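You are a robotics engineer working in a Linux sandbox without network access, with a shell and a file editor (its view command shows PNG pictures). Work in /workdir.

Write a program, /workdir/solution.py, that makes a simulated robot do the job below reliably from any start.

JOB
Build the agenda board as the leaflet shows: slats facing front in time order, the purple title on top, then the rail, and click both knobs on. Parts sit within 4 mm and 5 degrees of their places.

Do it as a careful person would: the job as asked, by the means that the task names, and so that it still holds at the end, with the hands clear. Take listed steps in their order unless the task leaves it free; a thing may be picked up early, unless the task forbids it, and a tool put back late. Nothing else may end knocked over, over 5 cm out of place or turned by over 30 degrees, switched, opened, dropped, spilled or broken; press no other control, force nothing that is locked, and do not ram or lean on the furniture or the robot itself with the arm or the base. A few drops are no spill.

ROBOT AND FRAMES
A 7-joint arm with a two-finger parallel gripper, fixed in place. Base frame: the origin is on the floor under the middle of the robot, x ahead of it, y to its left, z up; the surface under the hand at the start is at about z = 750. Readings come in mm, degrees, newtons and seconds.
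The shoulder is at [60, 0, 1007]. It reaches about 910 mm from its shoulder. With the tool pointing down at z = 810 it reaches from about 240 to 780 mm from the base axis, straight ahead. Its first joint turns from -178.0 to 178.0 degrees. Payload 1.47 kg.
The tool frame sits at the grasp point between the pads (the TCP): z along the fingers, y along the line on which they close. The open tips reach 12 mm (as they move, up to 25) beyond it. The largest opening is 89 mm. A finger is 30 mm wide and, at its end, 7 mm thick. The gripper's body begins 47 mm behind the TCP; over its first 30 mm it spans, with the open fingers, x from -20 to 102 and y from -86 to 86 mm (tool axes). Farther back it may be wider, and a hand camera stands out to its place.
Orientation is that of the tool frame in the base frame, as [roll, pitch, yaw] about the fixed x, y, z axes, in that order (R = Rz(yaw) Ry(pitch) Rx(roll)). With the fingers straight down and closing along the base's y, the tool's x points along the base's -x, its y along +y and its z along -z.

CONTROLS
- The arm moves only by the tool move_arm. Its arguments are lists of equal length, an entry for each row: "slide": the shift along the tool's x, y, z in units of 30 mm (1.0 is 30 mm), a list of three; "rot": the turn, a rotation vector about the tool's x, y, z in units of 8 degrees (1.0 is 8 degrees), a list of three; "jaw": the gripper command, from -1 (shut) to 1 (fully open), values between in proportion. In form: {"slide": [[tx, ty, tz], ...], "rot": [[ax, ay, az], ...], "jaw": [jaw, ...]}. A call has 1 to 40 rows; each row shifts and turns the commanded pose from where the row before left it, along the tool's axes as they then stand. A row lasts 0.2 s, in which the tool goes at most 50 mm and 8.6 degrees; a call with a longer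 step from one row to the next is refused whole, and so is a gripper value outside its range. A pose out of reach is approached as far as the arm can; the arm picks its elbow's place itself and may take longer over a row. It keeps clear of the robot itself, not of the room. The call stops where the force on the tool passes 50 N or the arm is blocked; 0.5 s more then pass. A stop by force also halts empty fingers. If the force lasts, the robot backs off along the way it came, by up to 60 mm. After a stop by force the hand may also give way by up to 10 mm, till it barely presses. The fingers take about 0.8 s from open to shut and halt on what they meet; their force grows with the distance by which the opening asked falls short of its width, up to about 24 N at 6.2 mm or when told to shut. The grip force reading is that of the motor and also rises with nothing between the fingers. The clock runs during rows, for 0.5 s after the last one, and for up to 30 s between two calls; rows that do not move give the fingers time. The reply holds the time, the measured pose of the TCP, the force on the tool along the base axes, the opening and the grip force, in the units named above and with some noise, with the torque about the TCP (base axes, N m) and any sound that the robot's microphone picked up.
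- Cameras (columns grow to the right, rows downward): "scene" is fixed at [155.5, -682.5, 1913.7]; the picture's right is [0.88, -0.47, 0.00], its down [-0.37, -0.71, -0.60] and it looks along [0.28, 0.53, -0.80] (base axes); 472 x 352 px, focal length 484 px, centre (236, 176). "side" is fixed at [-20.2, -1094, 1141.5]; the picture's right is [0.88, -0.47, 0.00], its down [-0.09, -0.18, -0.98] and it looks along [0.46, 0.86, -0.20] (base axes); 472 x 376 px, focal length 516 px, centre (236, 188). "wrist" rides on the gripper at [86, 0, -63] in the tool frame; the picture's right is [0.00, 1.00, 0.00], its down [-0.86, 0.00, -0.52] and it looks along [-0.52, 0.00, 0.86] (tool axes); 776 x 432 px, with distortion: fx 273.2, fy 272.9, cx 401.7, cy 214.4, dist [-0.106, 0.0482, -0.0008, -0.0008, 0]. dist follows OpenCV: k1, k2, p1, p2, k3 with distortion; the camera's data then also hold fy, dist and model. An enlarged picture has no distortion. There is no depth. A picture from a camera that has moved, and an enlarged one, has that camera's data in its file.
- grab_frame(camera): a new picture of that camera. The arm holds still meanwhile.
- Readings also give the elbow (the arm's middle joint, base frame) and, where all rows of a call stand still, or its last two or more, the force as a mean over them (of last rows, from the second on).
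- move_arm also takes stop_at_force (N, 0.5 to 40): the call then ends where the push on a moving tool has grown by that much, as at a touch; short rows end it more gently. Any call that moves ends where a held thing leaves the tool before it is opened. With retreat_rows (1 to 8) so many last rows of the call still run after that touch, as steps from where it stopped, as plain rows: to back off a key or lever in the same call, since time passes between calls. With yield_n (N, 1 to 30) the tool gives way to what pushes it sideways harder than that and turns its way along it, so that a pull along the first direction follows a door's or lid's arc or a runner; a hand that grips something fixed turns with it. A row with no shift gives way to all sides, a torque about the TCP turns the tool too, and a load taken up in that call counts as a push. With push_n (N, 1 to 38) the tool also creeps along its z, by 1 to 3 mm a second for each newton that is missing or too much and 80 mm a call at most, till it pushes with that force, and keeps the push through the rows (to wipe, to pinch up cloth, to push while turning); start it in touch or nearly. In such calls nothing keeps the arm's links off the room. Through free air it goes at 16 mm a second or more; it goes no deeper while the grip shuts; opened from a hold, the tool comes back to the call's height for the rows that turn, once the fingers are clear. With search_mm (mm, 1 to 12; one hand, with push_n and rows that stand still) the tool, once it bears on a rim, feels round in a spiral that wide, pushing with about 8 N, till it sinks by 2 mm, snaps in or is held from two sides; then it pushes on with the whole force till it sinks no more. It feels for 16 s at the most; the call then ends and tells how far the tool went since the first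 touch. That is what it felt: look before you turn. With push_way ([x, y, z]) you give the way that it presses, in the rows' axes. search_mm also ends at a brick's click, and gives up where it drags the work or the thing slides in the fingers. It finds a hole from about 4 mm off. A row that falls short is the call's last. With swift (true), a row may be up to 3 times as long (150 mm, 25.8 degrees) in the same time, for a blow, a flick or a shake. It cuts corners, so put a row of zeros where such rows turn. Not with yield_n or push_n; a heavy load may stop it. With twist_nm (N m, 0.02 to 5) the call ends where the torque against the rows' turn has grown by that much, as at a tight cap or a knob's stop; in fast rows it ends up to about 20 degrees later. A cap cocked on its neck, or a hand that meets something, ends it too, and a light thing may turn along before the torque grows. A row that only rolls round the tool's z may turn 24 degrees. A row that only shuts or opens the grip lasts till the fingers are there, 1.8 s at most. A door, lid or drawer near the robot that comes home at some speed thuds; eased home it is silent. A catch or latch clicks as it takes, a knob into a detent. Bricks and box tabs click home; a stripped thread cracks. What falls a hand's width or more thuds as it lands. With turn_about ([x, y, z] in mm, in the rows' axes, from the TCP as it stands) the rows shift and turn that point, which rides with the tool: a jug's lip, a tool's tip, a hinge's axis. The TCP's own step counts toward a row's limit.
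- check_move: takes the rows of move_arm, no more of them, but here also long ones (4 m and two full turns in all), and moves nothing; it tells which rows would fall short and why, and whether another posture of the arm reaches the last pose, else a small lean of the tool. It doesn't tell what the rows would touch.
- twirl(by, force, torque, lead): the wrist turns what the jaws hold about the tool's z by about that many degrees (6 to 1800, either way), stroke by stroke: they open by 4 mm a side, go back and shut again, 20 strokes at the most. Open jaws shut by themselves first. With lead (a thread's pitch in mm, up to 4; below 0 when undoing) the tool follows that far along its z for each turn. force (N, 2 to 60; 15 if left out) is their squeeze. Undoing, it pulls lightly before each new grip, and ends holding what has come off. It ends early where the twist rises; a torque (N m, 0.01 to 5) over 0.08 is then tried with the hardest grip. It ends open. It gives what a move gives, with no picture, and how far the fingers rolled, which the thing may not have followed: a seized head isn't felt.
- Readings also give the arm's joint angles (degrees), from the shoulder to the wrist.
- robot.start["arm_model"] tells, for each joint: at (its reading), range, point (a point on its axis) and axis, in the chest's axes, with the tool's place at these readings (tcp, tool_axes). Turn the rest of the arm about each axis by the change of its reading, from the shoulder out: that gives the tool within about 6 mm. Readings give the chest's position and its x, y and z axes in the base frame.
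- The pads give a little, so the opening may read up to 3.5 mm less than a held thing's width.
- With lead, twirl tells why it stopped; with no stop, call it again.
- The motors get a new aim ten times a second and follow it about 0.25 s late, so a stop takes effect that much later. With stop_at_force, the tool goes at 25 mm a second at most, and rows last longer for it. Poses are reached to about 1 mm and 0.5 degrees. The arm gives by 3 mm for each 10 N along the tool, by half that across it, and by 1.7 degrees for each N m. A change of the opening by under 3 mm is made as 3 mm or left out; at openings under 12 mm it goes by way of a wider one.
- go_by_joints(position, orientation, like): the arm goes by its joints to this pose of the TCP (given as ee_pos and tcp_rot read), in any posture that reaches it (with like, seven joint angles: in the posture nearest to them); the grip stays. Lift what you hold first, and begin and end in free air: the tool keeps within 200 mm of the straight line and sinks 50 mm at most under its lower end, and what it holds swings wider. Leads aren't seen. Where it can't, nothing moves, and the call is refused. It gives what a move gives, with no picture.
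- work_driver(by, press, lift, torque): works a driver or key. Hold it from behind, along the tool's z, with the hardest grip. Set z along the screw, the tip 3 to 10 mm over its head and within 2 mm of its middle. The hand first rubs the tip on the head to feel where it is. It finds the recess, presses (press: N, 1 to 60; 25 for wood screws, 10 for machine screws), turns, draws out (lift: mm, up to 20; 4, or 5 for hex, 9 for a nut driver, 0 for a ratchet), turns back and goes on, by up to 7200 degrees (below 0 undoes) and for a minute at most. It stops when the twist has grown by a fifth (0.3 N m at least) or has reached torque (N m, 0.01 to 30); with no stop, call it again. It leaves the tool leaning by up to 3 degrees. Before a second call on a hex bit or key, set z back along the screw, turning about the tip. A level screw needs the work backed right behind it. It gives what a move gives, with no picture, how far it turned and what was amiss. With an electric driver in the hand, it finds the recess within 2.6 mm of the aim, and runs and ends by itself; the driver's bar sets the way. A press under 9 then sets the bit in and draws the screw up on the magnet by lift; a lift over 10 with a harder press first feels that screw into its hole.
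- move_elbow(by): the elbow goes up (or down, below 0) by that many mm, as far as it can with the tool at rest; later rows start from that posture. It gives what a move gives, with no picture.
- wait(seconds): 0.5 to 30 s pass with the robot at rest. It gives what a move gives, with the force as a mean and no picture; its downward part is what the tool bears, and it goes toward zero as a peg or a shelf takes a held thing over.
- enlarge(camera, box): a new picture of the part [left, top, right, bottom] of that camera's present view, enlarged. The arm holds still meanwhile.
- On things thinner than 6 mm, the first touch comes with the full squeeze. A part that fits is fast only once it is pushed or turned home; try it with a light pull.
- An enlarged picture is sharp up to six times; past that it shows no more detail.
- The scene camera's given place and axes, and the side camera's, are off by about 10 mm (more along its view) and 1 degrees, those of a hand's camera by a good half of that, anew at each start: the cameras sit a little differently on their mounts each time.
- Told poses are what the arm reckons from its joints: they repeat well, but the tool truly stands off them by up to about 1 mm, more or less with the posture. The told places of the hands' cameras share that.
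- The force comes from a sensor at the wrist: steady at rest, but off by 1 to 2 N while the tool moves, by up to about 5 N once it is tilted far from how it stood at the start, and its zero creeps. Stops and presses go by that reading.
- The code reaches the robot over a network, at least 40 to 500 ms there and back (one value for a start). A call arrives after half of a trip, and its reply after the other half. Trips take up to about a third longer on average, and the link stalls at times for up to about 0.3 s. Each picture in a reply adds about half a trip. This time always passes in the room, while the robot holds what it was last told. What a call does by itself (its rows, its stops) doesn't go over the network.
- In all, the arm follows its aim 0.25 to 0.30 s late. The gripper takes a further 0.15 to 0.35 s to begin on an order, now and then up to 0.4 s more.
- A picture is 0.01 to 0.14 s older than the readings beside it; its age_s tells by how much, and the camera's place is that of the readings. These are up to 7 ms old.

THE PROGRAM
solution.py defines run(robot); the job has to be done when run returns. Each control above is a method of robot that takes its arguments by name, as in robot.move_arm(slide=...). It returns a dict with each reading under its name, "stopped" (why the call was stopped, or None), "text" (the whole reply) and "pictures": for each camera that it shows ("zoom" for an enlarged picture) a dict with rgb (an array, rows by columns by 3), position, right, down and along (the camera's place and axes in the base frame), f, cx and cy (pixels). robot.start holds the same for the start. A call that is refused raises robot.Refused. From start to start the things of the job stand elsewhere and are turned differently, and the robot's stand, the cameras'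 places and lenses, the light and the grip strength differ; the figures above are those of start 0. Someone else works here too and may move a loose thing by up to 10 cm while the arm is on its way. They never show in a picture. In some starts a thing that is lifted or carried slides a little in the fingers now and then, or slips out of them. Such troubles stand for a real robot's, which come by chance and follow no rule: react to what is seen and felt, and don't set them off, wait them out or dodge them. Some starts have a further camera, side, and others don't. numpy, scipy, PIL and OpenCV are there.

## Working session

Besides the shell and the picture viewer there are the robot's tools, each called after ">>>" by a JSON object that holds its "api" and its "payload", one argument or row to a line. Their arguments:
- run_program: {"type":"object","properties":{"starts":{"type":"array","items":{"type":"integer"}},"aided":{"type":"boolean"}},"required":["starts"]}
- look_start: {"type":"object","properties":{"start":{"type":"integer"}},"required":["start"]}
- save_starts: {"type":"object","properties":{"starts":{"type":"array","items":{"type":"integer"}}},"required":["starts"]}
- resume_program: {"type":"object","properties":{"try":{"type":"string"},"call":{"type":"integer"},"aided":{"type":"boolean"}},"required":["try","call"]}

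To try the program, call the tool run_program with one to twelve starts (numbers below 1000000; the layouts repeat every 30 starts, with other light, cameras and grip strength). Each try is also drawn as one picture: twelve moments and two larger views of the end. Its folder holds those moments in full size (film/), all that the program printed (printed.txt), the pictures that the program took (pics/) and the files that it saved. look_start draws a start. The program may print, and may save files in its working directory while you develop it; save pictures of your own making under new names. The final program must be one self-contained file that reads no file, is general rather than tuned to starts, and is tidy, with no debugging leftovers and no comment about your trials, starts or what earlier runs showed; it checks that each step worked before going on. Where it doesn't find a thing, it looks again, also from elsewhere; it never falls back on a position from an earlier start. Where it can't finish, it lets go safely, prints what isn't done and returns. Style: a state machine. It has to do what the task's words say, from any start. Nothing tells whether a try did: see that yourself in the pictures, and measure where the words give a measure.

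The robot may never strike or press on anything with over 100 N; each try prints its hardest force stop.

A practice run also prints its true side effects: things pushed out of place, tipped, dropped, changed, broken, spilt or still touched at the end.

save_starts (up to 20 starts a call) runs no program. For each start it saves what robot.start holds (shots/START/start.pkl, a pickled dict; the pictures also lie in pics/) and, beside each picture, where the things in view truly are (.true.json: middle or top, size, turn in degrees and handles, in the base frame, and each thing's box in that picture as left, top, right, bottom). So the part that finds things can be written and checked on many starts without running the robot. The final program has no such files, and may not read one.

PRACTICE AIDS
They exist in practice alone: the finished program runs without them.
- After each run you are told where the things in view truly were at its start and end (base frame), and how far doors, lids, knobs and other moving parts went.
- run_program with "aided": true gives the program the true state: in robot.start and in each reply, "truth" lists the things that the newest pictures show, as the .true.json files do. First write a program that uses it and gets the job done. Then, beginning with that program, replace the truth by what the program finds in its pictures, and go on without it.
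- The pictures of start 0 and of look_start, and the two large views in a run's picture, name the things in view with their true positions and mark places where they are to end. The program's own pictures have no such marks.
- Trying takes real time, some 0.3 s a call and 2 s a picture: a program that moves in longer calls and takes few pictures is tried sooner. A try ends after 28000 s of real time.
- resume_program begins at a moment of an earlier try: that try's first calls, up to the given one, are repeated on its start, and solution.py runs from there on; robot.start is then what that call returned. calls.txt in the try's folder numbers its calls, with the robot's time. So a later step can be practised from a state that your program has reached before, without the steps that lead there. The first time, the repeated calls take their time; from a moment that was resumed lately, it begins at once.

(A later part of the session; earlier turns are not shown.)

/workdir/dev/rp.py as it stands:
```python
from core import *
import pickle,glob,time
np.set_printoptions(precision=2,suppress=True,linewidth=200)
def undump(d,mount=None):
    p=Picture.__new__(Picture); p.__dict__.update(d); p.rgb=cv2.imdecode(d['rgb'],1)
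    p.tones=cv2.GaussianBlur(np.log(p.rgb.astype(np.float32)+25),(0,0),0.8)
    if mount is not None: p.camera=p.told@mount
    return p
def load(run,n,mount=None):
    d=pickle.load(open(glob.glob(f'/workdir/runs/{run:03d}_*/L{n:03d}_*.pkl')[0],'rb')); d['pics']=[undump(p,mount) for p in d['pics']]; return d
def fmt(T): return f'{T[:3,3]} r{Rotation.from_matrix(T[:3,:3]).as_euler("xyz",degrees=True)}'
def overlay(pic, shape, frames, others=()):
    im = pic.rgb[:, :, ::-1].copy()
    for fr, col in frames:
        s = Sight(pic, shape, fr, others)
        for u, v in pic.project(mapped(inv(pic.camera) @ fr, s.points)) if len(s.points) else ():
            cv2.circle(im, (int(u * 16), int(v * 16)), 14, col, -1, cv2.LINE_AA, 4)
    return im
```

```bash
cd /workdir; cat src/a_geometry.py src/c_survey.py
```

```text
"""Builds the agenda board: two posts, seven slats, the top rail and two knobs.

Everything is found with the wrist camera: roughly by colour and outline in a plan view of
the table, then exactly by fitting the part's edges in an enlarged picture. A state machine
takes each part through FIND, PICK, CARRY, INSERT and CHECK, and goes back to FIND when a
step did not work. Lengths are mm, angles degrees, poses 4x4 matrices in the base frame.
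"""
import contextlib
import enum
import functools
import itertools
from dataclasses import dataclass, replace

import cv2
import numpy as np
from numpy.linalg import inv, norm
from scipy.ndimage import gaussian_filter1d, map_coordinates
from scipy.optimize import least_squares
from scipy.spatial import ConvexHull
from scipy.spatial.transform import Rotation

TABLE = 750.0
UP = np.array([0.0, 0.0, 1.0])
UPRIGHT = np.eye(4)
NOTHING = np.zeros((0, 4, 4))


# ------------------------------------------------------------------------------ geometry

def pose(position=(0, 0, 0), turn=(0, 0, 0)):
    """A pose from a position and a rotation vector."""
    result = np.eye(4)
    result[:3, :3] = Rotation.from_rotvec(turn, degrees=True).as_matrix()
    result[:3, 3] = position
    return result


def level(x=0.0, y=0.0, z=0.0, yaw=0.0):
    return pose((x, y, z), (0, 0, yaw))


def pitched(angle):
    return pose(turn=(0, angle, 0))


def rolled(angle):
    return pose(turn=(angle, 0, 0))


def nudge(change):
    """A pose from six numbers: three shifts and three turns."""
    return pose(change[:3], change[3:6])


def raised(frame, height):
    return level(z=height) @ frame


def mapped(frame, points):
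    return np.asarray(points, float) @ frame[:3, :3].T + frame[:3, 3]


def turn_of(frame):
    return Rotation.from_matrix(frame[:3, :3]).as_rotvec(degrees=True)


def bearing(vector):
    return np.degrees(np.arctan2(vector[1], vector[0]))


def toward(angle):
    return np.array([np.cos(np.radians(angle)), np.sin(np.radians(angle)), 0.0])


def wrapped(angle):
    return (angle + 180.0) % 360.0 - 180.0


def mean_level(frames):
    """The level pose on the table in the middle of those given."""
    mean = np.mean(frames, axis=0)
    return level(*mean[:2, 3], TABLE, bearing(mean[:3, 0]))


def difference(first, second):
    """Distance and angle between two poses."""
    step = inv(first) @ second
    return norm(step[:3, 3]), norm(turn_of(step))


def unit(vectors):
    return vectors / (norm(vectors, axis=-1, keepdims=True) + 1e-12)


def across(vectors, axes):
    """Unit vectors along the part of `vectors` that is square to the unit vectors `axes`."""
    return unit(vectors - (vectors * axes).sum(axis=-1, keepdims=True) * axes)


def box(x, y, z):
    """A box, as the matrix that maps the cube from -1 to 1 onto these three ranges."""
    ranges = np.array([x, y, z], float)
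    result = np.diag([*np.ptp(ranges, axis=1) / 2, 1.0])
    result[:3, 3] = ranges.mean(axis=1)
    return result


def grown(boxes, margin):
    boxes = np.array(boxes)
    boxes[:, :3, :3] *= 1 + margin / norm(boxes[:, :3, :3], axis=1, keepdims=True)
    return boxes


def gaps(moving, fixed, ample=25.0):
    """For each row of moving boxes, its least gap to the fixed ones; `ample` at the most."""
    extents = (np.abs(moving[..., None, :3, :3]).sum(axis=-1) + np.abs(fixed[:, :3, :3]).sum(axis=-1))
    near = (np.abs(moving[..., None, :3, 3] - fixed[:, :3, 3]) < extents + ample).all(axis=-1)
    rows, columns, partners = np.nonzero(near)
    first, second = moving[rows, columns, :3], fixed[partners, :3]
    edges = np.concatenate([first[..., :3], second[..., :3]], axis=-1)
    sides = unit(edges.transpose(0, 2, 1))
    crossed = np.cross(sides[:, :3, None], sides[:, None, 3:]).reshape(-1, 9, 3)
    axes = unit(np.concatenate([sides, crossed + 1e-6 * sides[:, :1]], axis=1))
    apart = np.abs(axes @ (first - second)[..., 3:])[..., 0] - np.abs(axes @ edges).sum(axis=-1)
    least = np.full(len(moving), ample)
    np.minimum.at(least, rows, apart.max(axis=1, initial=-np.inf))
    return least


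def headroom(boxes, fixed, least):
    """The smallest rise, from `least` on, that takes the boxes clear of the fixed ones."""
    rises = least + np.arange(0.0, 200.0, 10.0)
    return rises[(gaps(np.array([raised(boxes, rise) for rise in rises]), fixed) > 5).argmax()]


def behind(boxes, eye, points):
    """Which points are in or behind one of the boxes, as seen from the eye."""
    hidden = np.zeros(len(points), bool)
    for back in map(inv, boxes):
        start, rays = mapped(back, eye)[:, None], back[:3, :3] @ (points - eye).T + 1e-12
        low, high = (-1 - start) / rays, (1 - start) / rays
        enters = np.maximum(np.minimum(low, high).max(axis=0), 0)
        hidden |= enters < np.minimum(np.maximum(low, high).min(axis=0), 1)
    return hidden


def box_corners(x, y, z):
    return np.array(list(itertools.product(x, y, z)), float)


def lathe_corners(profile, x=0.0, facets=24):
    return np.array([radius * toward(angle) + (x, 0, z) for radius, z in profile
                     for angle in np.arange(facets) * 360.0 / facets])


class Solid:
    """A convex body: its face planes and its edges, each with the normals on both sides."""

    def __init__(self, corners):
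        hull = ConvexHull(corners)
        self.corners = corners
        self.planes = np.unique(hull.equations.round(6), axis=0)
        normals = hull.equations[:, :3]
        self.edges = [(*corners[np.delete(hull.simplices[face], k)], normals[face], normals[other])
                      for face, others in enumerate(hull.neighbors)
                      for k, other in enumerate(others)
                      if other > face and normals[face] @ normals[other] < 0.9999]

    def heights(self, points):
        return points @ self.planes[:, :3].T + self.planes[:, 3]

    def hides(self, eye, points):
        """Which points lie behind the body, as seen from the eye."""
        near, far = self.heights(eye) + 0.1, self.heights(points) + 0.1
        crossing = near / np.where(near == far, 1e-9, near - far)
        enters = np.where((near > 0) & (far <= 0), crossing, 0.0).max(axis=1)
        leaves = np.where((near <= 0) & (far > 0), crossing, 1.0).min(axis=1)
        return (enters < leaves) & ~((near > 0) & (far > 0)).any(axis=1)


class Shape:
    """Convex bodies joined to one part, with sample points along the edges that may show."""

    def __init__(self, bodies, lines=(), spacing=4.0, creases=True):
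        self.solids = [Solid(corners) for corners in bodies]
        self.corners = np.vstack(bodies)
        self.low, self.high = self.corners.min(axis=0), self.corners.max(axis=0)
        self.middle = (self.low + self.high) / 2
        self.boxes = np.array([box(*zip(body.min(axis=0), body.max(axis=0))) for body in bodies])
        self.creases = creases
        groups = [self._sample(lines, spacing)] if lines else []
        for solid in self.solids:
            samples = self._sample(solid.edges, spacing)
            for other in self.solids:
                if other is not solid:
                    samples = samples[other.heights(samples[:, 0]).max(axis=1) > 0.05]
            groups.append(samples)
        self.points, self.tangents, self.left, self.right = np.vstack(groups).transpose(1, 0, 2)

    @staticmethod
    def _sample(edges, spacing):
        samples = []
        for start, end, left, right in edges:
            length = norm(end - start)
            count = max(1, int(length / spacing), min(8, int(length / 0.8)) if length > 4 else 0)
            for share in (np.arange(count) + 1) / (count + 1):
                samples.append([start + share * (end - start), (end - start) / length, left, right])
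        return np.array(samples)

    def showing(self, eye):
        """Which samples lie on the outline or on a clearly seen crease."""
        rays = eye - self.points
        rays /= norm(rays, axis=1, keepdims=True)
        left, right = (rays * self.left).sum(axis=1), (rays * self.right).sum(axis=1)
        shown = (left > 0) != (right > 0)
        if self.creases:
            sharp = (self.left * self.right).sum(axis=1) < 0.5
            shown |= sharp & (np.minimum(left, right) > 0.15)
        for solid in self.solids:
            shown[shown] &= ~solid.hides(eye, self.points[shown])
        return shown

    def stance(self, attitude):
        """The pose in which the shape lies on the ground in that attitude, over the origin."""
        x, y, _ = mapped(attitude, self.middle)
        return level(-x, -y, -mapped(attitude, self.corners)[:, 2].min()) @ attitude

    def centre(self, at):
        """The level pose in the middle of the shape at `at`, x along its longest level extent."""
        extents = at[:2, :3] * (self.high - self.low)
        return level(*mapped(at, self.middle), bearing(extents[:, norm(extents, axis=0).argmax()]))

    def heights(self, at):
        """The lowest and the highest level of the shape at `at`."""
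        levels = mapped(at, self.corners)[:, 2]
        return levels.min(), levels.max()


# ------------------------------------------------------------------------------- the kit
# Each part has its origin in the middle of its underside, x along it and its front at -y.

PLINTH_HEIGHT = 36.0
SOCKET_X, SOCKET_FLOOR = 106.0, 7.5
POST_HEIGHT, PIN_HEIGHT, PIN_X = 198.0, 18.0, -4.0
POST_TOP = SOCKET_FLOOR + POST_HEIGHT
HOLE_X = SOCKET_X - PIN_X
POST_SEATS = [level(SOCKET_X, 0, SOCKET_FLOOR, 180), level(-SOCKET_X, 0, SOCKET_FLOOR, 0)]
SLAT_HEIGHT, RAIL_HEIGHT, KNOB_HEIGHT = 24.0, 8.0, 26.0
BLOCK_SOCKET_X, HOLDER_FLOOR, SLOT_DEPTH, REST_HEIGHT = 30.0, 6.0, 9.0, 14.0

# The slats from the bottom up, as the leaflet shows them, with the range of their hues when
# the table's colour is taken for white.
SLAT_HUES = {"blue": (212, 234), "teal": (172, 208), "green": (85, 170), "yellow": (42, 72),
             "orange": (15, 39), "red": (-20, 13), "purple": (236, 285)}


def groove_lip(side):
    section = [(2.9, 0), (9, 0), (9, POST_HEIGHT), (5.9, POST_HEIGHT), (2.9, POST_HEIGHT - 6)]
    return np.array([(x, side * y, z) for x in (5, 12) for y, z in section], float)


def hole_rim(x, radius, z):
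    ring = lathe_corners([(radius, z)], x)
    return [(start, end, UP, -UP) for start, end in zip(ring, np.roll(ring, 1, axis=0))]


PLINTH = Shape([np.vstack([box_corners((-135, 135), (-55, 55), (2.7, 20)),
                           box_corners((-135, 135), (-28, 28), (PLINTH_HEIGHT,))])], creases=False)
POST = Shape([box_corners((-12, 5), (-9, 9), (0, POST_HEIGHT)), groove_lip(1), groove_lip(-1),
              lathe_corners([(4, POST_HEIGHT), (4, POST_HEIGHT + 13),
                             (2, POST_HEIGHT + PIN_HEIGHT)], PIN_X, 12)], spacing=5.0)
SLAT = Shape([box_corners((-100, 100), (-2.5, 2.5), (0, SLAT_HEIGHT))])
RAIL = Shape([box_corners((-123.75, 123.75), (-10.75, 10.75), (0, RAIL_HEIGHT))],    # halfway up its bevel
             hole_rim(HOLE_X, 5.35, RAIL_HEIGHT) + hole_rim(-HOLE_X, 5.35, RAIL_HEIGHT))
KNOB = Shape([lathe_corners([(11, 0), (11, 14)]),
              lathe_corners([(11, 13), (12.5, 16), (12.5, 21), (7, KNOB_HEIGHT)])], creases=False)

# Where the print is on a front face: its half length, the face's depth, and its range of heights.
PLINTH_FACE, SLAT_FACE = (80, PLINTH.high[1], (4, 16)), (70, SLAT.high[1], (6, 18))

FLAT_SLATS = [SLAT.stance(rolled(angle)) for angle in (90, -90)]
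UPENDED_SLAT = SLAT.stance(rolled(180))
LYING_POSTS = [POST.stance(pitched(90) @ level(yaw=angle)) for angle in (0, 90, 180, 270)]
LYING_KNOB, TIPPED_KNOB, UPENDED_KNOB = [KNOB.stance(pitched(angle)) for angle in (82, 145, 180)]


# -------------------------------------------------------------------------------- survey

def ramp(values, low, high):
    return np.clip((values - low) / (high - low), 0, 1).astype(np.float32)


def look_of(rgb, table, look):
    """How much each pixel has the look, from 0 to 1, judged against the table's colour. A look
    is a slat's name, "wood", "metal", "dark", "black", or "any" for all but the table."""
    soft = cv2.GaussianBlur(rgb.astype(np.float32), (0, 0), 0.7)
    if look in SLAT_HUES:
        hue, saturation, value = cv2.split(cv2.cvtColor(soft / np.float32(table), cv2.COLOR_RGB2HSV))
        low, high = SLAT_HUES[look]
        least = {"green": 0.22, "purple": 0.28, "teal": 0.33}.get(look, 0.42)
        return (ramp(np.abs(wrapped(hue - (low + high) / 2)) - (high - low) / 2, 3, -3)
                * ramp(saturation, least - 0.07, least + 0.07) * ramp(value, 0.12, 0.3))
    red, green, blue = cv2.split(np.log((soft + 8) / np.float32(table + 8)))
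    warm, bright = red - blue, (red + green + blue) / 3
    plain = ramp(np.abs(green - (red + blue) / 2), 0.25, 0.15)
    if look == "wood":
        return ramp(warm, 0.08, 0.25) * ramp(warm, 1.1, 0.8) * plain
    if look == "metal":
        return ramp(warm, -0.06, -0.22) * ramp(warm, -0.9, -0.7) * ramp(bright, -0.9, -0.6) * plain
    if look == "dark":
        return ramp(bright, -0.25, -0.6) * ramp(warm, 0.0, -0.15) * plain
    if look == "black":
        return ramp(bright, -0.55, -0.95) * ramp(warm, 0.35, 0.15)
    return np.maximum(ramp(np.abs(warm), 0.1, 0.22), ramp(bright, -0.6, -0.9))


class Survey:
    """Plan views of the table from wide pictures, in which things are spotted by their look."""

    CELL = 3.0
    XS, YS = np.arange(220.0, 975.0, CELL), np.arange(-580.0, 860.0, CELL)

    def __init__(self, pictures, others=()):
        self.pictures, self.others = pictures, others
        self.plan = functools.cache(self._plan)
        self.colours = [self._table_colour(picture) for picture in pictures]
        self.colour = np.mean(self.colours, axis=0)
        taken, known = self.plan("any", TABLE)
        self.bare = (taken < 0.5) & (known > 0)
        self.edge = self.YS[self.bare.sum(axis=0) * self.CELL > 110].max(initial=0.0)

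    def _grid(self, z):
        return face_grid(np.eye(4), self.XS, self.YS, [z])

    def _table_colour(self, picture):
        """The commonest warm tint on the table's plane."""
        rgb, seen = picture.sample(picture.rgb, self._grid(TABLE)[::4, self.YS < 500][:, ::4])
        warm = np.log((rgb[seen, 0] + 8.0) / (rgb[seen, 2] + 8.0))
        return np.median(rgb[seen][warm >= np.percentile(warm, 40)], axis=0)

    def _plan(self, look, z):
        """How much each cell at that height has the look, and whether it was seen. A slat's
        colour counts in any picture, all else only where all that show the cell agree."""
        views = [picture.sample(look_of(picture.rgb, colour, look), self._grid(z), self.others)
                 for picture, colour in zip(self.pictures, self.colours)]
        looks, seen = map(np.array, zip(*views))
        merged = (looks * seen).max(axis=0) if look in SLAT_HUES else np.where(seen, looks, 1).min(axis=0)
        return np.float32(merged * seen.any(axis=0)), np.float32(seen.any(axis=0))

    def spot(self, look, z, length, width, gap, rim, near=None):
        """Level poses on the table of patches of that look, height and size, the best first.
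        From `gap` mm outside the patch, a rim has to look different. Patches count the more,
        the closer they are to the pose `near`."""
        alike, known = self.plan(look, z)
        other = known - (alike if look in SLAT_HUES else self.plan("any", z)[0])
        away = 0.0 if near is None else norm(self._grid(z)[..., :2] - near[:2, 3], axis=-1)
        likely = np.float32((self.YS < self.edge) / (1 + (away / 300) ** 2))
        layers = np.dstack([alike * likely, known, other])
        boxes = [tuple(2 * int((side / 2 + grown) / self.CELL) + 1 for side in (length, width))
                 for grown in (0, gap, gap + rim)]
        inner, between, outer = np.prod(boxes, axis=1)
        middle, apart = np.array(alike.shape) / 2, max(0.4 * length, 24)
        patches = []
        step = 180.0 if length == width else np.degrees(max(10.0, width / 3) / length)
        for yaw in np.arange(0.0, 180.0, step):
            axes = level(yaw=yaw)[:2, :2]
            half = (middle @ np.abs(axes)).astype(int)
            warp = np.c_[axes, middle - axes @ half]
            turned = cv2.warpAffine(layers, warp[::-1], tuple(2 * half),
                                    flags=cv2.INTER_LINEAR | cv2.WARP_INVERSE_MAP)
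            sums = [cv2.boxFilter(turned, -1, box, normalize=False) for box in boxes]
            inside, around = sums[0] / inner, (sums[2] - sums[1]) / (outer - between)
            scores = (inside[..., 0] / np.maximum(inside[..., 1], 0.8)
                      * (around[..., 2] / np.maximum(around[..., 1], 0.8)) ** 3)
            for _ in range(6):
                _, score, _, cell = cv2.minMaxLoc(scores)
                cv2.circle(scores, cell, int(apart / self.CELL), 0, -1)
                x, y = warp @ (*cell, 1) * self.CELL + (self.XS[0], self.YS[0])
                patches.append((score, level(x, y, TABLE, yaw)))
        distinct = []
        for score, at in sorted(patches, key=lambda patch: -patch[0]):
            if score > 0.06 and all(difference(at, other)[0] > apart for other in distinct):
                distinct.append(at)
        return distinct

    def clearance(self, points):
        """How far the points are from whatever is not bare table."""
        bare = cv2.medianBlur(np.uint8(self.bare), 3)
        distances = cv2.distanceTransform(np.pad(bare, 1), cv2.DIST_L2, 3)[1:-1, 1:-1] * self.CELL
        cells = (points[..., :2] - (self.XS[0], self.YS[0])) / self.CELL
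        return map_coordinates(distances, np.moveaxis(cells, -1, 0), order=1)

    def clutter(self, points):
        """Boxes for whatever stands around the points of a part, the part itself left out."""
        levels = np.array([10, 24, 40, 60, 80])
        solid = np.cumprod([self.plan("any", TABLE + z)[0][::3, ::3] > 0.5 for z in levels], axis=0)
        grid, heights = self._grid(TABLE)[::3, ::3], (solid.T * levels).max(axis=-1).T
        away = norm(grid[:, :, None, :2] - points[:, :2], axis=-1).min(axis=-1)
        chosen = (heights > 0) & (away > 16) & (away < 130)
        return np.array([pose(foot) @ box((-4, 4), (-4, 4), (0, height))
                         for foot, height in zip(grid[chosen], heights[chosen])]).reshape(-1, 4, 4)
```

```bash
cd /workdir; ls runs | tail -15; cat dev/sm.py; cat dev/wrap.py; cat src/f_grasps.py
```

```text
043_start167
043_start168
043_start169
044_start170
044_start171
044_start172
044_start173
044_start174
044_start175
044_start176
044_start177
044_start178
044_start179
044_start180
044_start181
# compact story of a run: sm.py run [from-regex] [max lines]
import sys,re
txt=open(f'/workdir/runs/{sys.argv[1]}/log.txt').read().split('\n')
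if len(sys.argv)>2: txt=txt[next(i for i,l in enumerate(txt) if re.search(sys.argv[2],l)):]
out=[];cur='';best=None;tr=None
def flush():
    global best,tr,cur
    if best: cur+=f' {best[1]}={best[0]:.2f}@{best[2]}'
    if tr: cur+=f' T{tr}'
    best=tr=None
for l in txt:
    if l.startswith('=='):
        flush(); s=l.split()[1]
        if s in('FIND','SURVEY') and len(cur)>60: out.append(cur); cur=''
        if s not in('RECOVER','PLAN'): cur+=' '+s[:4].lower()
    m=re.match(r'  (L\d+)_(\w+) sup ([\d.]+) .* at \[(.*?)\] r\[(.*?)\]',l)
    if m and (not best or float(m[3])>best[0]) and cur.split()[-1]=='find':
        from scipy.spatial.transform import Rotation as R; import numpy as np
        p=[round(float(x)) for x in m[4].split()]; r=R.from_euler('xyz',[float(x) for x in m[5].split()],degrees=True).as_matrix()
        best=(float(m[3]),m[1],f'{p[0]},{p[1]},{p[2]} t{np.degrees(np.arccos(np.clip(r[2,2],-1,1))):.0f}')
    m=re.match(r'\s+truth (.*) \((.*)\) (\S+) (\S+)',l)
    if m and ('knob' in m[1] or len(sys.argv)>4) and cur.split()[-1:] in(['find'],['surv']): tr=f"({m[2].replace('.0','').replace(' ','')}) t{m[4]}"
    if l.startswith('!!'): flush(); cur+=' !'+l[11:].split(' ',1)[1][:34]+'!'
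    if l.startswith(('DROPPED','OUTCOME')): flush(); cur+=' '+' '.join(l.split()[:2])
    if '??' in l and 'leant' in l: cur+=' LEANT'
out.append(cur); print('\n'.join(out[:int(sys.argv[3]) if len(sys.argv)>3 else 99]))


# ======================= dev instrumentation =======================
import pickle as _pk, time as _time, traceback as _tb
np.set_printoptions(precision=2, suppress=True, linewidth=200)
_LOG = open('log.txt', 'w', buffering=1)
_N = dict(call=0, loc=0, pic=0, t=0.0, t0=_time.time())
def log(*a): print(*a, file=_LOG)
def _fmt(T): return f'{T[:3,3]} r{Rotation.from_matrix(T[:3,:3]).as_euler("xyz",degrees=True)}'
_SH = {id(v): k for k, v in globals().items() if isinstance(v, Shape)}
def overlay(pic, shape, frames, others=()):
    im = pic.rgb[:, :, ::-1].copy()
    for fr, col in frames:
        s = Sight(pic, shape, fr, others)
        for u, v in pic.project(mapped(inv(pic.camera) @ fr, s.points)) if len(s.points) else ():
            cv2.circle(im, (int(u * 16), int(v * 16)), 14, col, -1, cv2.LINE_AA, 4)
    return im
def _dump(pic):
    d = dict(pic.__dict__); d.pop('tones'); d['rgb'] = cv2.imencode('.png', pic.rgb)[1]; return d
_locate = locate
def locate(pictures, shape, guess, span, sigma, others=(), pivot=None, tones=None):
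    t = _time.time(); at, sup = _locate(pictures, shape, guess, span, sigma, others, pivot, tones)
    _N['loc'] += 1; n = f"L{_N['loc']:03d}_{_SH.get(id(shape))}"
    P = pivot if pivot is not None else guess @ pose(shape.middle); d = inv(P) @ at @ inv(guess) @ P
    log(f'  {n} sup {sup:.2f} d {d[:3,3]} r {turn_of(d)} at {_fmt(at)} {_time.time()-t:.1f}s')
    cv2.imwrite(n + '.jpg', overlay(pictures[0], shape, [(guess, (0, 0, 255)), (at, (0, 255, 0))], others))
    _pk.dump(dict(pics=[_dump(p) for p in pictures], shape=_SH.get(id(shape)), guess=guess, span=span, sigma=sigma, others=others, pivot=pivot,
                  tones=tones is not None, name=_B.step.name if _B.step else None, white=_B.plan_view.colour, at=at, sup=sup), open(n + '.pkl', 'wb'))
    return at, sup
_calibrate = calibrate
def calibrate(*a):
    r = _calibrate(*a); log('  calib', r[0][:3, 3], turn_of(r[0]), _fmt(r[1]), round(r[2], 2)); return r
_con = Sight.contrast
def _con2(*a):
    r = _con(*a); log('  contrast', round(float(r), 2)); return r
Sight.contrast = _con2
_pc = print_contrast
def print_contrast(*a):
    r = _pc(*a); log('  print', round(float(r), 3)); return r
_spot = Survey.spot
def _spot2(self, *a, **k):
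    t = _time.time(); r = _spot(self, *a, **k); log('  spot', a[0], ' '.join(f'({p[0,3]:.0f},{p[1,3]:.0f},{bearing(p[:3,0]):.0f})' for p in r[:5]), f'{_time.time()-t:.1f}s'); return r
Survey.spot = _spot2
_route = plan_route
def plan_route(*a, **k):
    t = _time.time(); r = _route(*a, **k)
    log('  route', None if r is None else [l[-1][:3, 3].round() for l in r], f'{_time.time()-t:.1f}s'); return r
class _Proxy:
    def __init__(s, r): s._r = r; s.start = r.start; s.Refused = r.Refused
    def __getattr__(s, n):
        f = getattr(s._r, n)
        def g(**k):
            r = f(**k); _N['call'] += 1
            for ln in r['text'].split('\n'):
                if 'leant' in ln or 'out of reach' in ln: log('   ?? text', ln[:150])
            if 'ee_pos' in r:
                _N['t'] = r['time']
                log(f"   #{_N['call']} {r['time']} {n[:4]}{len(k.get('slide',()))} {k.get('stop_at_force','')} {r['ee_pos']} {r['tcp_rot']} F{r['contact_force']} w{r['width']} j{[round(j) for j in r['joint angles']]} e{[round(j) for j in r['elbow']]} {r.get('heard','')} {(r['stopped'] or '')[:70]}")
            else:
                p = list(r['pictures'].values())[0]; log(f"   #{_N['call']} {n} {k.get('box','')} {p['rgb'].shape} f{p['f']}")
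            for t in (r.get('truth') or ()) if _N.get('truth', 1) else ():
                key = (t['name'], tuple(t['centre']), t.get('yaw'), t.get('tilt'))
                if key not in _SEEN and any(w in t['name'] for w in ('slat', 'post', 'rail', 'knob', 'plinth')): _SEEN.add(key); log('     truth', *key)
            return r
        return g
_SEEN = set()
for _s in State:
    if hasattr(Builder, _s.name.lower()):
        def _w(f, nm):
            def g(self):
                log(f"== {nm} {self.step.name if self.step else ''} call {_N['call']} real {_time.time()-_N['t0']:.0f}")
                try: r = f(self)
                except Trouble as e: log('!! TROUBLE', nm, e); raise
                if nm == 'SURVEY': _pk.dump([_dump(p) for p in self.plan_view.pictures], open(f'survey{self.surveys}.pkl', 'wb'))
                if nm == 'STUDY': _pk.dump((self.arm.mount, self.plinth, self.plan_view.colour), open('study.pkl', 'wb'))
                if nm == 'PLAN' and self.move: log('  grasp', _fmt(self.move.grasp.frame), 'lean', self.move.grasp.lean, 'direct', self.move.direct)
                return r
            return g
        setattr(Builder, _s.name.lower(), _w(getattr(Builder, _s.name.lower()), _s.name))
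def run(robot):
    global _B
    _B = Builder(_Proxy(robot))
    try: _B.run()
    except Exception: log(_tb.format_exc()); print(_tb.format_exc()[-600:])
    log('END real', round(_time.time() - _N['t0']), 'sim', _N['t'])


# -------------------------------------------------------------------------------- grasps

REGRASP_COST = 5.0
FREE_LEAN = 8.0


@dataclass(eq=False)
class Grasp:
    frame: np.ndarray       # the tool's pose in the part's frame
    stance: np.ndarray      # the part's pose in which the grasp comes from above
    onto: np.ndarray        # the stance into which the part can be turned in this grasp
    tilt: float             # the tool's tilt from straight down in that stance
    width: float            # the part's width between the fingers
    opening: float          # the opening with which the fingers come and go
    hover: float            # the rise of the tool at which the fingers are clear of the part
    cost: float
    feel: float = 0.0       # how much deeper the fingers go unless they touch the ground
    lean: float = 0.0       # the angle by which the closing fingers tip the part in its holder

    def tipped(self, at):
        """The pose that the part at `at` takes when the fingers have closed on it."""
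        return at @ pose((0, 0, SLOT_DEPTH), (self.lean, 0, 0)) @ level(z=-SLOT_DEPTH)

    def misfit(self, at):
        """A cost for how far the part at `at` is from the stance that the grasp is meant for."""
        upright = 1.0 if on_its_side(at @ self.frame) else (at @ inv(self.stance))[2, 2]
        return 10 * (1 - upright) if upright > 0.7 else np.inf


def lowest_tip(tool):
    """The lowest corner of the shut fingertips."""
    return min(mapped(tool, [(-15, 0, FINGER_REACH), (15, 0, FINGER_REACH)]), key=lambda tip: tip[2])


def grasp(shape, heading, tilt, offset, lowest, width, play, cost, stance=UPRIGHT, onto=UPRIGHT, **details):
    """A grasp `offset` mm toward the camera, with the fingers' lowest corner at height `lowest`
    and an opening that is by `play` wider than the part."""
    tool = aimed(offset * toward(heading), heading, tilt)
    frame = inv(stance) @ raised(tool, lowest - lowest_tip(tool)[2])
    hover = shape.heights(stance)[1] - lowest + 9
    return Grasp(frame, stance, onto, tilt, width, width + play, hover, cost, **details)


def slat_grasps(styles):
    """Grasps from either end. A slat has play in its slot, so a far one can be taken leaning;
    beyond FREE_LEAN it may wedge."""
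    return [grasp(SLAT, heading, tilt, offset, 3 + abs(lean) / 4, 5, 13 + abs(lean) / 4,
                  cost + (lean / 6) ** 2 + 2 * max(0, abs(lean) - FREE_LEAN), lean=lean)
            for heading in (0, 180) for tilt, offset, cost in styles
            for lean in (0, 4, -4, 8, -8, 11, -11, 14, -14, 16, -16, 19, -19)]


def fallen_slat_grasps():
    """Grasps in which a slat is laid on the posts' tops, where the fingers get at its faces."""
    by_edges = [grasp(SLAT, heading, tilt, offset, 4, 24, play, 2 * REGRASP_COST + cost + abs(offset) / 30,
                      stance, feel=8)
                for stance in FLAT_SLATS for heading in (0, 180) for offset in (0, 45, -45, 70, -70, 85, -85)
                for tilt, play, cost in ((0, 12, 0.5), (15, 12, 0), (30, 12, 1), (15, 7, 1))]
    return by_edges + [grasp(SLAT, heading, tilt, 8, 3, 5, 13, 2 * REGRASP_COST, UPENDED_SLAT)
                       for heading in (0, 180) for tilt in (10, 20, 35)]


def shifting_grasps(shape, stance, width, cost, headings=(0, 180)):
    """Grasps that only serve to lay a fallen part down in a better place."""
    return [grasp(shape, heading, tilt, 0, 2, width, 14, cost + tilt / 30, stance, stance)
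            for heading in headings for tilt in (5, 20, 35)]


def fallen_post_grasps():
    """Grasps in which a lying post is stood up, or else laid down the better way round."""
    for stance, width in zip(LYING_POSTS, (18, 24, 18, 24)):
        for tilt, cost in ((-15, 0), (0, 0.5), (-30, 1)):
            yield grasp(POST, 0, tilt, -8, 1.5, width, 14, REGRASP_COST + cost, stance)
        yield from shifting_grasps(POST, stance, width, 2 * REGRASP_COST)


def turning_grasps(stance, onto, cost):
    """Grasps that turn a knob from one stance onto another, just clear of the table in both."""
    turn = turn_of(stance @ inv(onto))[1]
    for (heading, sense), tilt in itertools.product(((0, 1), (180, -1)), range(-35, 66, 10)):
        if -35 <= tilt + sense * turn <= 65:
            yield min((grasp(KNOB, heading, tilt, offset, 2, 24.5, 14, cost, stance, onto)
                       for offset in range(-30, 31)),
                      key=lambda grip: abs(lowest_tip(onto @ grip.frame)[2] - 3))


def fallen_knob_grasps():
    """A knob on its head is first laid on its side, and stood up from there."""
    return [*turning_grasps(LYING_KNOB, UPRIGHT, REGRASP_COST),
            *shifting_grasps(KNOB, LYING_KNOB, 25, 2 * REGRASP_COST),
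            *shifting_grasps(KNOB, LYING_KNOB, KNOB_HEIGHT, 2 * REGRASP_COST + 2, (90, 270)),
            *turning_grasps(TIPPED_KNOB, LYING_KNOB, 3 * REGRASP_COST),
            *turning_grasps(UPENDED_KNOB, LYING_KNOB, 3 * REGRASP_COST),
            *shifting_grasps(KNOB, UPENDED_KNOB, 25, 4 * REGRASP_COST)]


@dataclass(eq=False)
class Kind:
    shape: Shape
    grasps: list            # the grasps in which the part can be put into its place
    fetching: list          # those that only serve to bring it to where it is grasped anew
    stances: list           # how it may lie after a fall, each with the span to be searched
    symmetries: tuple       # the turns about its upright axis under which it stays the same
    lift: float             # the rise that takes it clear of where it lay
    peeks: list             # shifts (toward the camera, across, up) at which it and its place show
    play: tuple             # how far it may move between the pads: forward, down and tipping
    doubt: tuple            # how far a lead may be off: along, across and in its turn
    proof: float            # the support with which a picture has to confirm it


POSTS = Kind(
    POST,
    grasps=[grasp(POST, heading, tilt, 0, POST_HEIGHT - 38, width, 16, cost)
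            for heading, width in ((0, 18), (90, 24), (180, 18), (270, 24))
            for tilt, cost in ((0, 0.5), (10, 0), (20, 0), (28, 0.5), (35, 1.5))],
    fetching=list(fallen_post_grasps()),
    stances=[*[(level(yaw=yaw), (30, 30, 6, 0, 0, 45)) for yaw in (0, 90, 180, 270)],
             *[(level(yaw=yaw) @ stance, (40, 18, 14, 12, 10, 7))
               for stance in LYING_POSTS for yaw in (0, 180)]],
    symmetries=(0,), lift=39, peeks=[(-52, 72, 16), (-52, -72, 16), (-40, 0, 16)], play=(10, 22, 12),
    doubt=(30, 30, 24), proof=0.62)
SLATS = Kind(
    SLAT,
    grasps=slat_grasps([(20, 8, 0), (25, 18, 1), (16, 2, 1.5)]),
    fetching=slat_grasps([(8, 0, 0.5), (30, 0, 0.3), (40, 0, 0.8), (30, -40, 1.2)]) + fallen_slat_grasps(),
    stances=[(SLAT.stance(rolled(angle)), (35, 22, 19, 22, 9, 7)) for angle in (0, 45, 90, 135)],
    symmetries=(0,), lift=34, peeks=[(0, 0, 0)], play=(0, 22, 0), doubt=(50, 15, 7), proof=0.45)
RAILS = Kind(
    RAIL,
    grasps=[*[grasp(RAIL, 0, tilt, offset, -10, 22, 18, cost)
              for tilt, offset, cost in ((20, 30, 0), (30, 30, 1), (10, 42, 2))],
            *[grasp(RAIL, 0, tilt, offset, 3, 22, 14, cost, feel=5)
              for tilt, offset, cost in ((30, 12, 8), (20, 26, 8.5))]],
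    fetching=[],
    stances=[(RAIL.stance(rolled(angle)), (30, 20, 15, 10, 7, 7)) for angle in (0, 90)],
    symmetries=(0, 180), lift=32, peeks=[(0, 28, 0)], play=(10, 14, 12), doubt=(25, 20, 7), proof=0.45)
KNOBS = Kind(
    KNOB,
    grasps=[grasp(KNOB, 0, tilt, 0, 2.5, 25, 17, cost)
            for tilt, cost in ((10, 0.5), (20, 0), (30, 1), (38, 3))],
    fetching=[*[grasp(KNOB, 0, tilt, -tilt / 4, 10, 25, 8, 0) for tilt in (0, 15, 30, 45, 55)],
              *fallen_knob_grasps()],
    stances=[*[(stance, (22, 22, 2, 0, 0, 0)) for stance in (UPRIGHT, UPENDED_KNOB)],
             *[(level(yaw=yaw) @ stance, (22, 22, 2, 0, 0, 20))
               for stance in (LYING_KNOB, TIPPED_KNOB) for yaw in range(0, 360, 40)]],
    symmetries=tuple(range(0, 360, 15)), lift=45, peeks=[(-28, 0, 0)], play=(0, 14, 0), doubt=(22, 22, 0),
    proof=0.55)
KINDS = {"post": POSTS, "rail": RAILS, "knob": KNOBS, **dict.fromkeys(SLAT_HUES, SLATS)}


def strain(tools, opening, obstacles, clutter=NOTHING):
    """A cost for tool poses near the arm's limits or near obstacles; infinite if impossible.
    Clutter is known only roughly, so it rules nothing out."""
    spare = spare_reach(tools)
    if spare < 0 or tools[0, 2, 2] > 0.1 or wrist_bend(tools).min() < LEAST_BEND:
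        return np.inf
    body = body_boxes(tools, finger_boxes(opening))
    gap = gaps(body, obstacles).min()
    if gap < 2.5:
        return np.inf
    outstretched = max(0.0, tools[0, :3, 2] @ toward(azimuth(tools[0, :3, 3])) - 0.75)
    squeeze = 12 - gaps(body, clutter, 12.0).min()
    return 30 / (spare + 6) + 20 * outstretched + 8 / gap + squeeze * (0.1 + 0.04 * squeeze)


def repetition(at, failures):
    """A cost for how near a pose is to those that were aimed at in vain."""
    return sum(8 * np.exp(-sum(difference(at, failure)) / 30) for failure in failures)


def easiest(kind, grip, at, rise, obstacles, clutter=NOTHING, failures=NOTHING):
    """Of the poses that are the same to the part as `at`, the one at which the arm has the least
    strain in that grasp, from there to `rise` away; and that strain."""
    def cost(frame):
        misfit, tool = grip.misfit(frame), frame @ grip.frame
        if misfit == np.inf:
            return misfit
        distances = np.linspace(0, max(rise, grip.hover), 2 + int(rise / 50))
        way = np.array([withdrawn(tool, distance) for distance in distances])
        return misfit + strain(way, grip.opening, obstacles, clutter) + repetition(tool, failures)

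    poses = [at @ level(yaw=turn) for turn in kind.symmetries]
    costs = [cost(frame) for frame in poses]
    return poses[np.argmin(costs)], min(costs)
```

```bash
cd /workdir; grep -n -E '^==|!!|thud|grasp' runs/044_start175/log.txt | sed -n 1,110p | cut -c1-200
```

```text
1:== SURVEY post call 0 real 0
11:== STUDY post call 7 real 7
51:== FIND post call 19 real 105
64:== PLAN post call 24 real 127
65:  grasp [  0.     0.   187.22] r[180. -10. 180.] lean 0.0 direct True
66:== PICK post call 24 real 128
75:== GAUGE post call 30 real 137
79:== CARRY post call 32 real 141
83:== INSERT post call 34 real 145
91:== RELEASE post call 39 real 155
99:== CHECK post call 43 real 161
107:== FIND post call 47 real 165
113:== PLAN post call 50 real 169
114:  grasp [  0.     0.   187.22] r[180. -10.   0.] lean 0.0 direct True
115:== PICK post call 50 real 169
124:== GAUGE post call 56 real 179
128:== CARRY post call 58 real 182
134:== INSERT post call 61 real 187
142:== RELEASE post call 66 real 197
150:== CHECK post call 70 real 204
158:== FIND blue call 74 real 210
159:== ORIENT blue call 74 real 210
174:== FIND blue call 80 real 217
181:== PLAN blue call 82 real 220
182:  grasp [-8.    0.   32.62] r[180. -20. 180.] lean 4 direct True
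183:== PICK blue call 82 real 221
194:== GAUGE blue call 89 real 228
197:== CARRY blue call 90 real 229
202:== INSERT blue call 93 real 234
212:== RELEASE blue call 100 real 250
215:== CHECK blue call 102 real 252
224:== FIND teal call 106 real 257
231:== PLAN teal call 108 real 260
232:  grasp [-8.    0.   33.62] r[180. -20. 180.] lean 8 direct True
233:== PICK teal call 108 real 260
243:== GAUGE teal call 114 real 268
244:!! TROUBLE GAUGE the teal slipped out
245:== RECOVER teal call 114 real 268
248:== SURVEY teal call 116 real 269
270:== FIND teal call 125 real 307
316:== PLAN teal call 129 real 340
318:  grasp [-8.    0.   -8.08] r[ -0.  35. 180.] lean 0.0 direct False
319:== PICK teal call 130 real 351
330:== GAUGE teal call 137 real 361
335:== SET_DOWN teal call 138 real 363
339:== GAUGE teal call 140 real 369
346:   #144 303.3 move1  [494.0, 189.9, 952.3] [90.2, 0.4, 7.3] F[-0.5, 0.2, -0.7] w17.9 j[67, 48, -23, 87, -48, 112, 43] e[176, 221, 1169] thud 
349:== FIND teal call 146 real 376
608:!! TROUBLE FIND the teal was not found
609:== RECOVER teal call 184 real 585
610:== SURVEY teal call 184 real 585
634:== FIND teal call 193 real 612
717:== PLAN teal call 203 real 646
719:  grasp [  0.  -26.5  12. ] r[ 90.   0. 180.] lean 0.0 direct False
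720:== PICK teal call 204 real 652
732:!! TROUBLE PICK the fingers missed the teal
733:== RECOVER teal call 212 real 659
736:== FIND teal call 214 real 659
782:== PLAN teal call 219 real 675
784:  grasp [-45.   -29.53  12.  ] r[-90.   0. -15.] lean 0.0 direct False
785:== PICK teal call 220 real 681
797:== GAUGE teal call 228 real 690
800:== SET_DOWN teal call 229 real 691
804:== GAUGE teal call 231 real 694
811:== FIND teal call 236 real 699
864:== PLAN teal call 244 real 716
866:  grasp [ 8.    0.   31.62] r[180. -20.   0.] lean 0 direct True
867:== PICK teal call 245 real 723
878:== GAUGE teal call 252 real 733
881:== CARRY teal call 253 real 733
886:== INSERT teal call 256 real 743
897:== RELEASE teal call 264 real 756
900:== CHECK teal call 266 real 758
909:== FIND green call 270 real 762
916:== PLAN green call 272 real 764
917:  grasp [-8.    0.   31.62] r[180. -20. 180.] lean 0 direct True
918:== PICK green call 272 real 764
928:== GAUGE green call 278 real 770
931:== CARRY green call 279 real 771
935:== INSERT green call 281 real 775
945:== RELEASE green call 288 real 786
948:== CHECK green call 290 real 788
957:== FIND yellow call 294 real 792
964:== PLAN yellow call 296 real 794
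965:  grasp [-8.    0.   31.62] r[180. -20. 180.] lean 0 direct True
966:== PICK yellow call 296 real 794
976:== GAUGE yellow call 302 real 801
979:== CARRY yellow call 303 real 801
984:== INSERT yellow call 306 real 807
997:== RELEASE yellow call 314 real 818
1000:== CHECK yellow call 316 real 820
1009:== FIND orange call 320 real 823
1021:== PLAN orange call 325 real 828
1022:  grasp [-8.    0.   31.62] r[180. -20. 180.] lean 0 direct True
1023:== PICK orange call 325 real 828
1034:== GAUGE orange call 332 real 834
1037:== CARRY orange call 333 real 835
1041:== INSERT orange call 335 real 840
1050:== RELEASE orange call 341 real 848
1053:== CHECK orange call 343 real 850
1062:== FIND red call 347 real 853
1069:== PLAN red call 349 real 856
1070:  grasp [-8.    0.   32.62] r[180. -20. 180.] lean 4 direct True
1071:== PICK red call 349 real 856
1081:== GAUGE red call 355 real 863
1084:== CARRY red call 356 real 864
1090:== INSERT red call 359 real 869
1101:== RELEASE red call 367 real 880
1104:== CHECK red call 369 real 881
1113:== FIND purple call 373 real 885
```

```bash
cd /workdir; sed -n '233,246p;300,352p' runs/044_start175/log.txt | cut -c1-230; grep -n calib runs/044_start175/log.txt; cat dev/ov.py
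```

```text
== PICK teal call 108 real 260
   #109 213.2 move1  [542.5, 393.1, 1036.0] [-179.7, -32.6, 38.9] F[0.0, -0.5, -0.7] w19.5 j[38, 7, 2, 111, 0, 30, 0] e[127, 53, 1292]  
  route [array([691., 430., 823.])] 0.0s
   #110 215.9 move9  [690.6, 431.4, 823.0] [171.6, -19.8, 95.6] F[-0.1, -0.5, -0.7] w19.5 j[25, 60, 12, 56, 5, 49, -68] e[309, 128, 1109]  
   #111 enlarge [326, 50, 455, 303] (436, 776, 3) f455.7
  L041_SLAT sup 0.80 d [ 0.3   0.29 -0.01] r [ 0.  -0.  -0.1] at [695.56 422.36 755.81] r[  0.14   0.   -87.35] 0.2s
  contrast 0.97
   #112 218.7 move8 4 [691.6, 430.5, 789.4] [171.6, -19.9, 95.6] F[0.0, 0.1, -0.2] w19.5 j[25, 63, 12, 56, 5, 46, -68] e[314, 129, 1094]  
   #113 220.2 move1  [691.3, 430.6, 790.3] [171.6, -19.9, 95.5] F[-1.0, -0.2, -0.3] w5.1 j[25, 63, 12, 56, 5, 46, -68] e[314, 129, 1095]  
   #114 222.5 move7 12 [691.7, 430.4, 824.1] [171.6, -19.9, 95.6] F[0.0, -0.2, -0.5] w0.0 j[25, 60, 12, 56, 5, 49, -68] e[309, 127, 1109]  stopped in row 7: the held thing left the tool; the commanded pose is 
== GAUGE teal call 114 real 268
!! TROUBLE GAUGE the teal slipped out
== RECOVER teal call 114 real 268
   #115 224.0 move1  [691.8, 430.4, 824.1] [171.6, -19.9, 95.6] F[0.1, -0.2, -0.4] w19.8 j[25, 60, 12, 56, 5, 49, -68] e[310, 127, 1109]  
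  contrast 0.49
  L061_SLAT sup 0.14 d [-0.    0.03  0.  ] r [ 0.  0. -0.] at [724.63 422.43 761.32] r[107.66  -1.45 -86.58] 0.3s
  L062_SLAT sup 0.49 d [-0.  0. -0.] r [ 0.  0. -0.] at [724.6  422.44 761.32] r[107.66  -1.45 -86.58] 0.3s
  L063_SLAT sup 0.29 d [ -0.43 -13.16  27.9 ] r [-23.71  -7.29  -3.23] at [692.99 422.71 792.49] r[111.37  -7.74 -88.91] 2.5s
  L064_SLAT sup 0.33 d [ 0.04 -0.17 -0.1 ] r [2.73 0.08 0.41] at [692.59 422.74 792.91] r[114.12  -7.66 -88.87] 0.5s
  contrast 0.34
  L065_SLAT sup 0.23 d [-0.03 -0.02 -0.  ] r [ 0. -0. -0.] at [692.58 422.76 792.91] r[114.12  -7.66 -88.87] 0.2s
  L066_SLAT sup 0.43 d [ 0.07  0.01 -0.01] r [ 0. -0. -0.] at [692.61 422.66 792.91] r[114.12  -7.66 -88.87] 0.2s
  print 0.0
  print 0.027
  print 0.0
  print 0.0
  print 0.0
  print 0.025
  print 0.0
  print 0.0
== PLAN teal call 129 real 340
   #130 grab_frame  (432, 776, 3) f273.2
  grasp [-8.    0.   -8.08] r[ -0.  35. 180.] lean 0.0 direct False
== PICK teal call 130 real 351
   #131 277.5 move1  [543.0, 390.6, 1035.8] [-179.7, -32.2, 38.7] F[-0.1, -0.1, -0.9] w17.6 j[14, 7, 26, 111, -6, 31, 4] e[136, 42, 1292]  
  route [array([693., 432., 899.]), array([693., 432., 849.])] 0.1s
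   #132 279.8 move7  [692.4, 431.8, 898.6] [-179.6, -32.6, 93.2] F[0.6, -0.4, -0.7] w17.6 j[13, 65, 37, 43, -3, 63, -66] e[330, 93, 1092]  
   #133 280.9 move2  [693.0, 432.7, 851.4] [-179.9, -32.8, 93.1] F[-0.1, -0.2, 0.0] w17.6 j[12, 67, 36, 47, -3, 57, -68] e[334, 89, 1081]  
   #134 enlarge [331, 102, 460, 324] (436, 776, 3) f523.7
  L067_SLAT sup 0.77 d [ 5.43  0.46 -0.07] r [-0.   -0.01 -0.13] at [694.26 418.33 797.47] r[-179.86   -2.53  -87.1 ] 0.2s
  contrast 1.0
   #135 284.1 move10 4 [693.3, 426.9, 803.9] [-179.7, -32.7, 93.1] F[0.0, 0.0, -0.4] w17.6 j[11, 70, 36, 50, -3, 53, -70] e[339, 85, 1065]  
   #136 286.3 move1  [692.8, 427.7, 804.4] [180.0, -32.7, 92.8] F[2.0, -0.2, -0.5] w5.1 j[11, 70, 36, 51, -3, 52, -70] e[339, 84, 1068]  
   #137 289.6 move9 12 [693.0, 427.1, 847.4] [-179.8, -32.7, 93.0] F[-0.5, -0.1, -0.8] w4.8 j[11, 67, 36, 50, -3, 56, -68] e[335, 84, 1084]  
== GAUGE teal call 137 real 361
   #138 enlarge [329, 62, 458, 173] (436, 776, 3) f1024.8
  L068_SLAT sup 0.71 d [-1.48  0.65 -0.  ] r [-0.   -0.    0.26] at [693.94 416.23 840.53] r[179.88  -2.53 -87.1 ] 0.3s
  L069_SLAT sup 0.71 d [0.   0.7  2.56] r [-0.   -0.    0.25] at [693.9  417.6  837.91] r[179.89  -2.53 -87.09] 0.2s
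  L070_SLAT sup 0.71 d [-2.3   0.89  0.  ] r [-0.01 -0.    0.25] at [693.88 416.26 840.14] r[179.92  -2.37 -87.14] 0.3s
== SET_DOWN teal call 138 real 363
  route [array([694., 427., 899.]), array([ 494.,  190., 1006.])] 0.1s
   #139 291.7 move2  [692.5, 426.4, 895.9] [-179.6, -32.5, 92.9] F[0.1, 0.3, -2.3] w4.8 j[11, 64, 36, 46, -3, 62, -66] e[330, 86, 1098]  
   #140 297.1 move23  [493.6, 191.0, 1005.9] [90.3, 0.3, 6.9] F[-0.1, 1.0, -1.0] w4.8 j[68, 43, -25, 86, -51, 115, 39] e[166, 209, 1190]  
== GAUGE teal call 140 real 369
   #141 enlarge [332, 62, 461, 175] (436, 776, 3) f1007.2
  L071_SLAT sup 0.71 d [0.13 0.06 0.  ] r [-0.    0.    0.03] at [ 480.7   188.89 1007.05] r[-90.13  -0.14 151.77] 0.2s
  L072_SLAT sup 0.71 d [-0.    0.07 -0.22] r [-0.    0.    0.03] at [ 480.69  189.15 1007.06] r[-90.13  -0.14 151.77] 0.1s
  L073_SLAT sup 0.71 d [-2.32  0.83  0.  ] r [-0.01  0.    0.15] at [ 480.6   188.14 1006.48] r[-89.97  -0.17 151.93] 0.2s
   #142 299.2 move4 4 [494.3, 189.7, 990.2] [90.3, 0.4, 6.9] F[-0.4, 0.6, -1.2] w4.8 j[68, 44, -24, 87, -50, 114, 40] e[169, 213, 1184]  
   #143 302.0 move9 5 [494.1, 189.8, 953.5] [89.6, -0.2, 6.8] F[-1.0, 0.6, 1.3] w5.8 j[67, 48, -24, 86, -48, 112, 44] e[177, 223, 1167]  stopped in row 9: the force on the tool changed by as much as was aske
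   #144 303.3 move1  [494.0, 189.9, 952.3] [90.2, 0.4, 7.3] F[-0.5, 0.2, -0.7] w17.9 j[67, 48, -23, 87, -48, 112, 43] e[176, 221, 1169] thud 
   #145 305.1 move5  [488.1, 235.5, 952.2] [90.2, 0.4, 7.4] F[-0.1, 0.3, -1.1] w17.9 j[68, 54, -22, 76, -46, 117, 40] e[177, 239, 1141]  
   #146 306.4 move3  [488.7, 234.8, 997.4] [90.3, 0.4, 7.3] F[-0.6, 0.7, -1.0] w17.9 j[69, 50, -24, 76, -49, 119, 36] e[170, 230, 1161]  
== FIND teal call 146 real 376
   #147 308.1 move1  [488.8, 234.9, 997.4] [90.2, 0.4, 7.3] F[-0.5, 0.7, -0.8] w89.0 j[69, 50, -24, 76, -49, 119, 36] e[170, 230, 1160]  
  route [array([ 394.,   67., 1030.])] 0.1s
   #148 311.5 move13  [394.7, 67.8, 1028.2] [-179.8, -40.9, 11.5] F[-0.4, 0.2, -0.8] w89.0 j[58, -76, -38, 163, -64, 58, 45] e[-56, -250, 1119]  
40:  calib [2.35 8.43 3.45] [-0.17  0.33 -0.04] [475.7  177.87 750.02] r[  0.    -0.   151.94] 0.99
# overlays of all pictures of given locate records: ov.py run:Lnnn ...
from rp import *
import core,sys
ims=[]
for a in sys.argv[1:]:
    r,n=a.split(':'); f=glob.glob(f'/workdir/runs/{r}/L{int(n):03d}_*.pkl')[0]; d=pickle.load(open(f,'rb')); sh=getattr(core,d['shape'])
    for p in map(undump,d['pics']):
        im=overlay(p,sh,[(d['guess'],(0,0,255)),(d['at'],(0,255,0))],d['others'])
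        cv2.putText(im,a+" %.2f"%d["sup"],(4,14),0,.5,(0,255,255)); ims.append(cv2.resize(im,(776,436)))
n=2 if len(ims)<=6 else 3
if n==3: ims=[cv2.resize(i,(517,290),interpolation=cv2.INTER_AREA) for i in ims]
while len(ims)%n: ims.append(ims[0]*0)
cv2.imwrite('../tmp/a.png',np.vstack([np.hstack(ims[i:i+n]) for i in range(0,len(ims),n)]))
```

```bash
cd /workdir/dev; python3 ov.py 044_start175:67 044_start175:68 044_start175:71 044_start175:73
```

```text
(no output)
```

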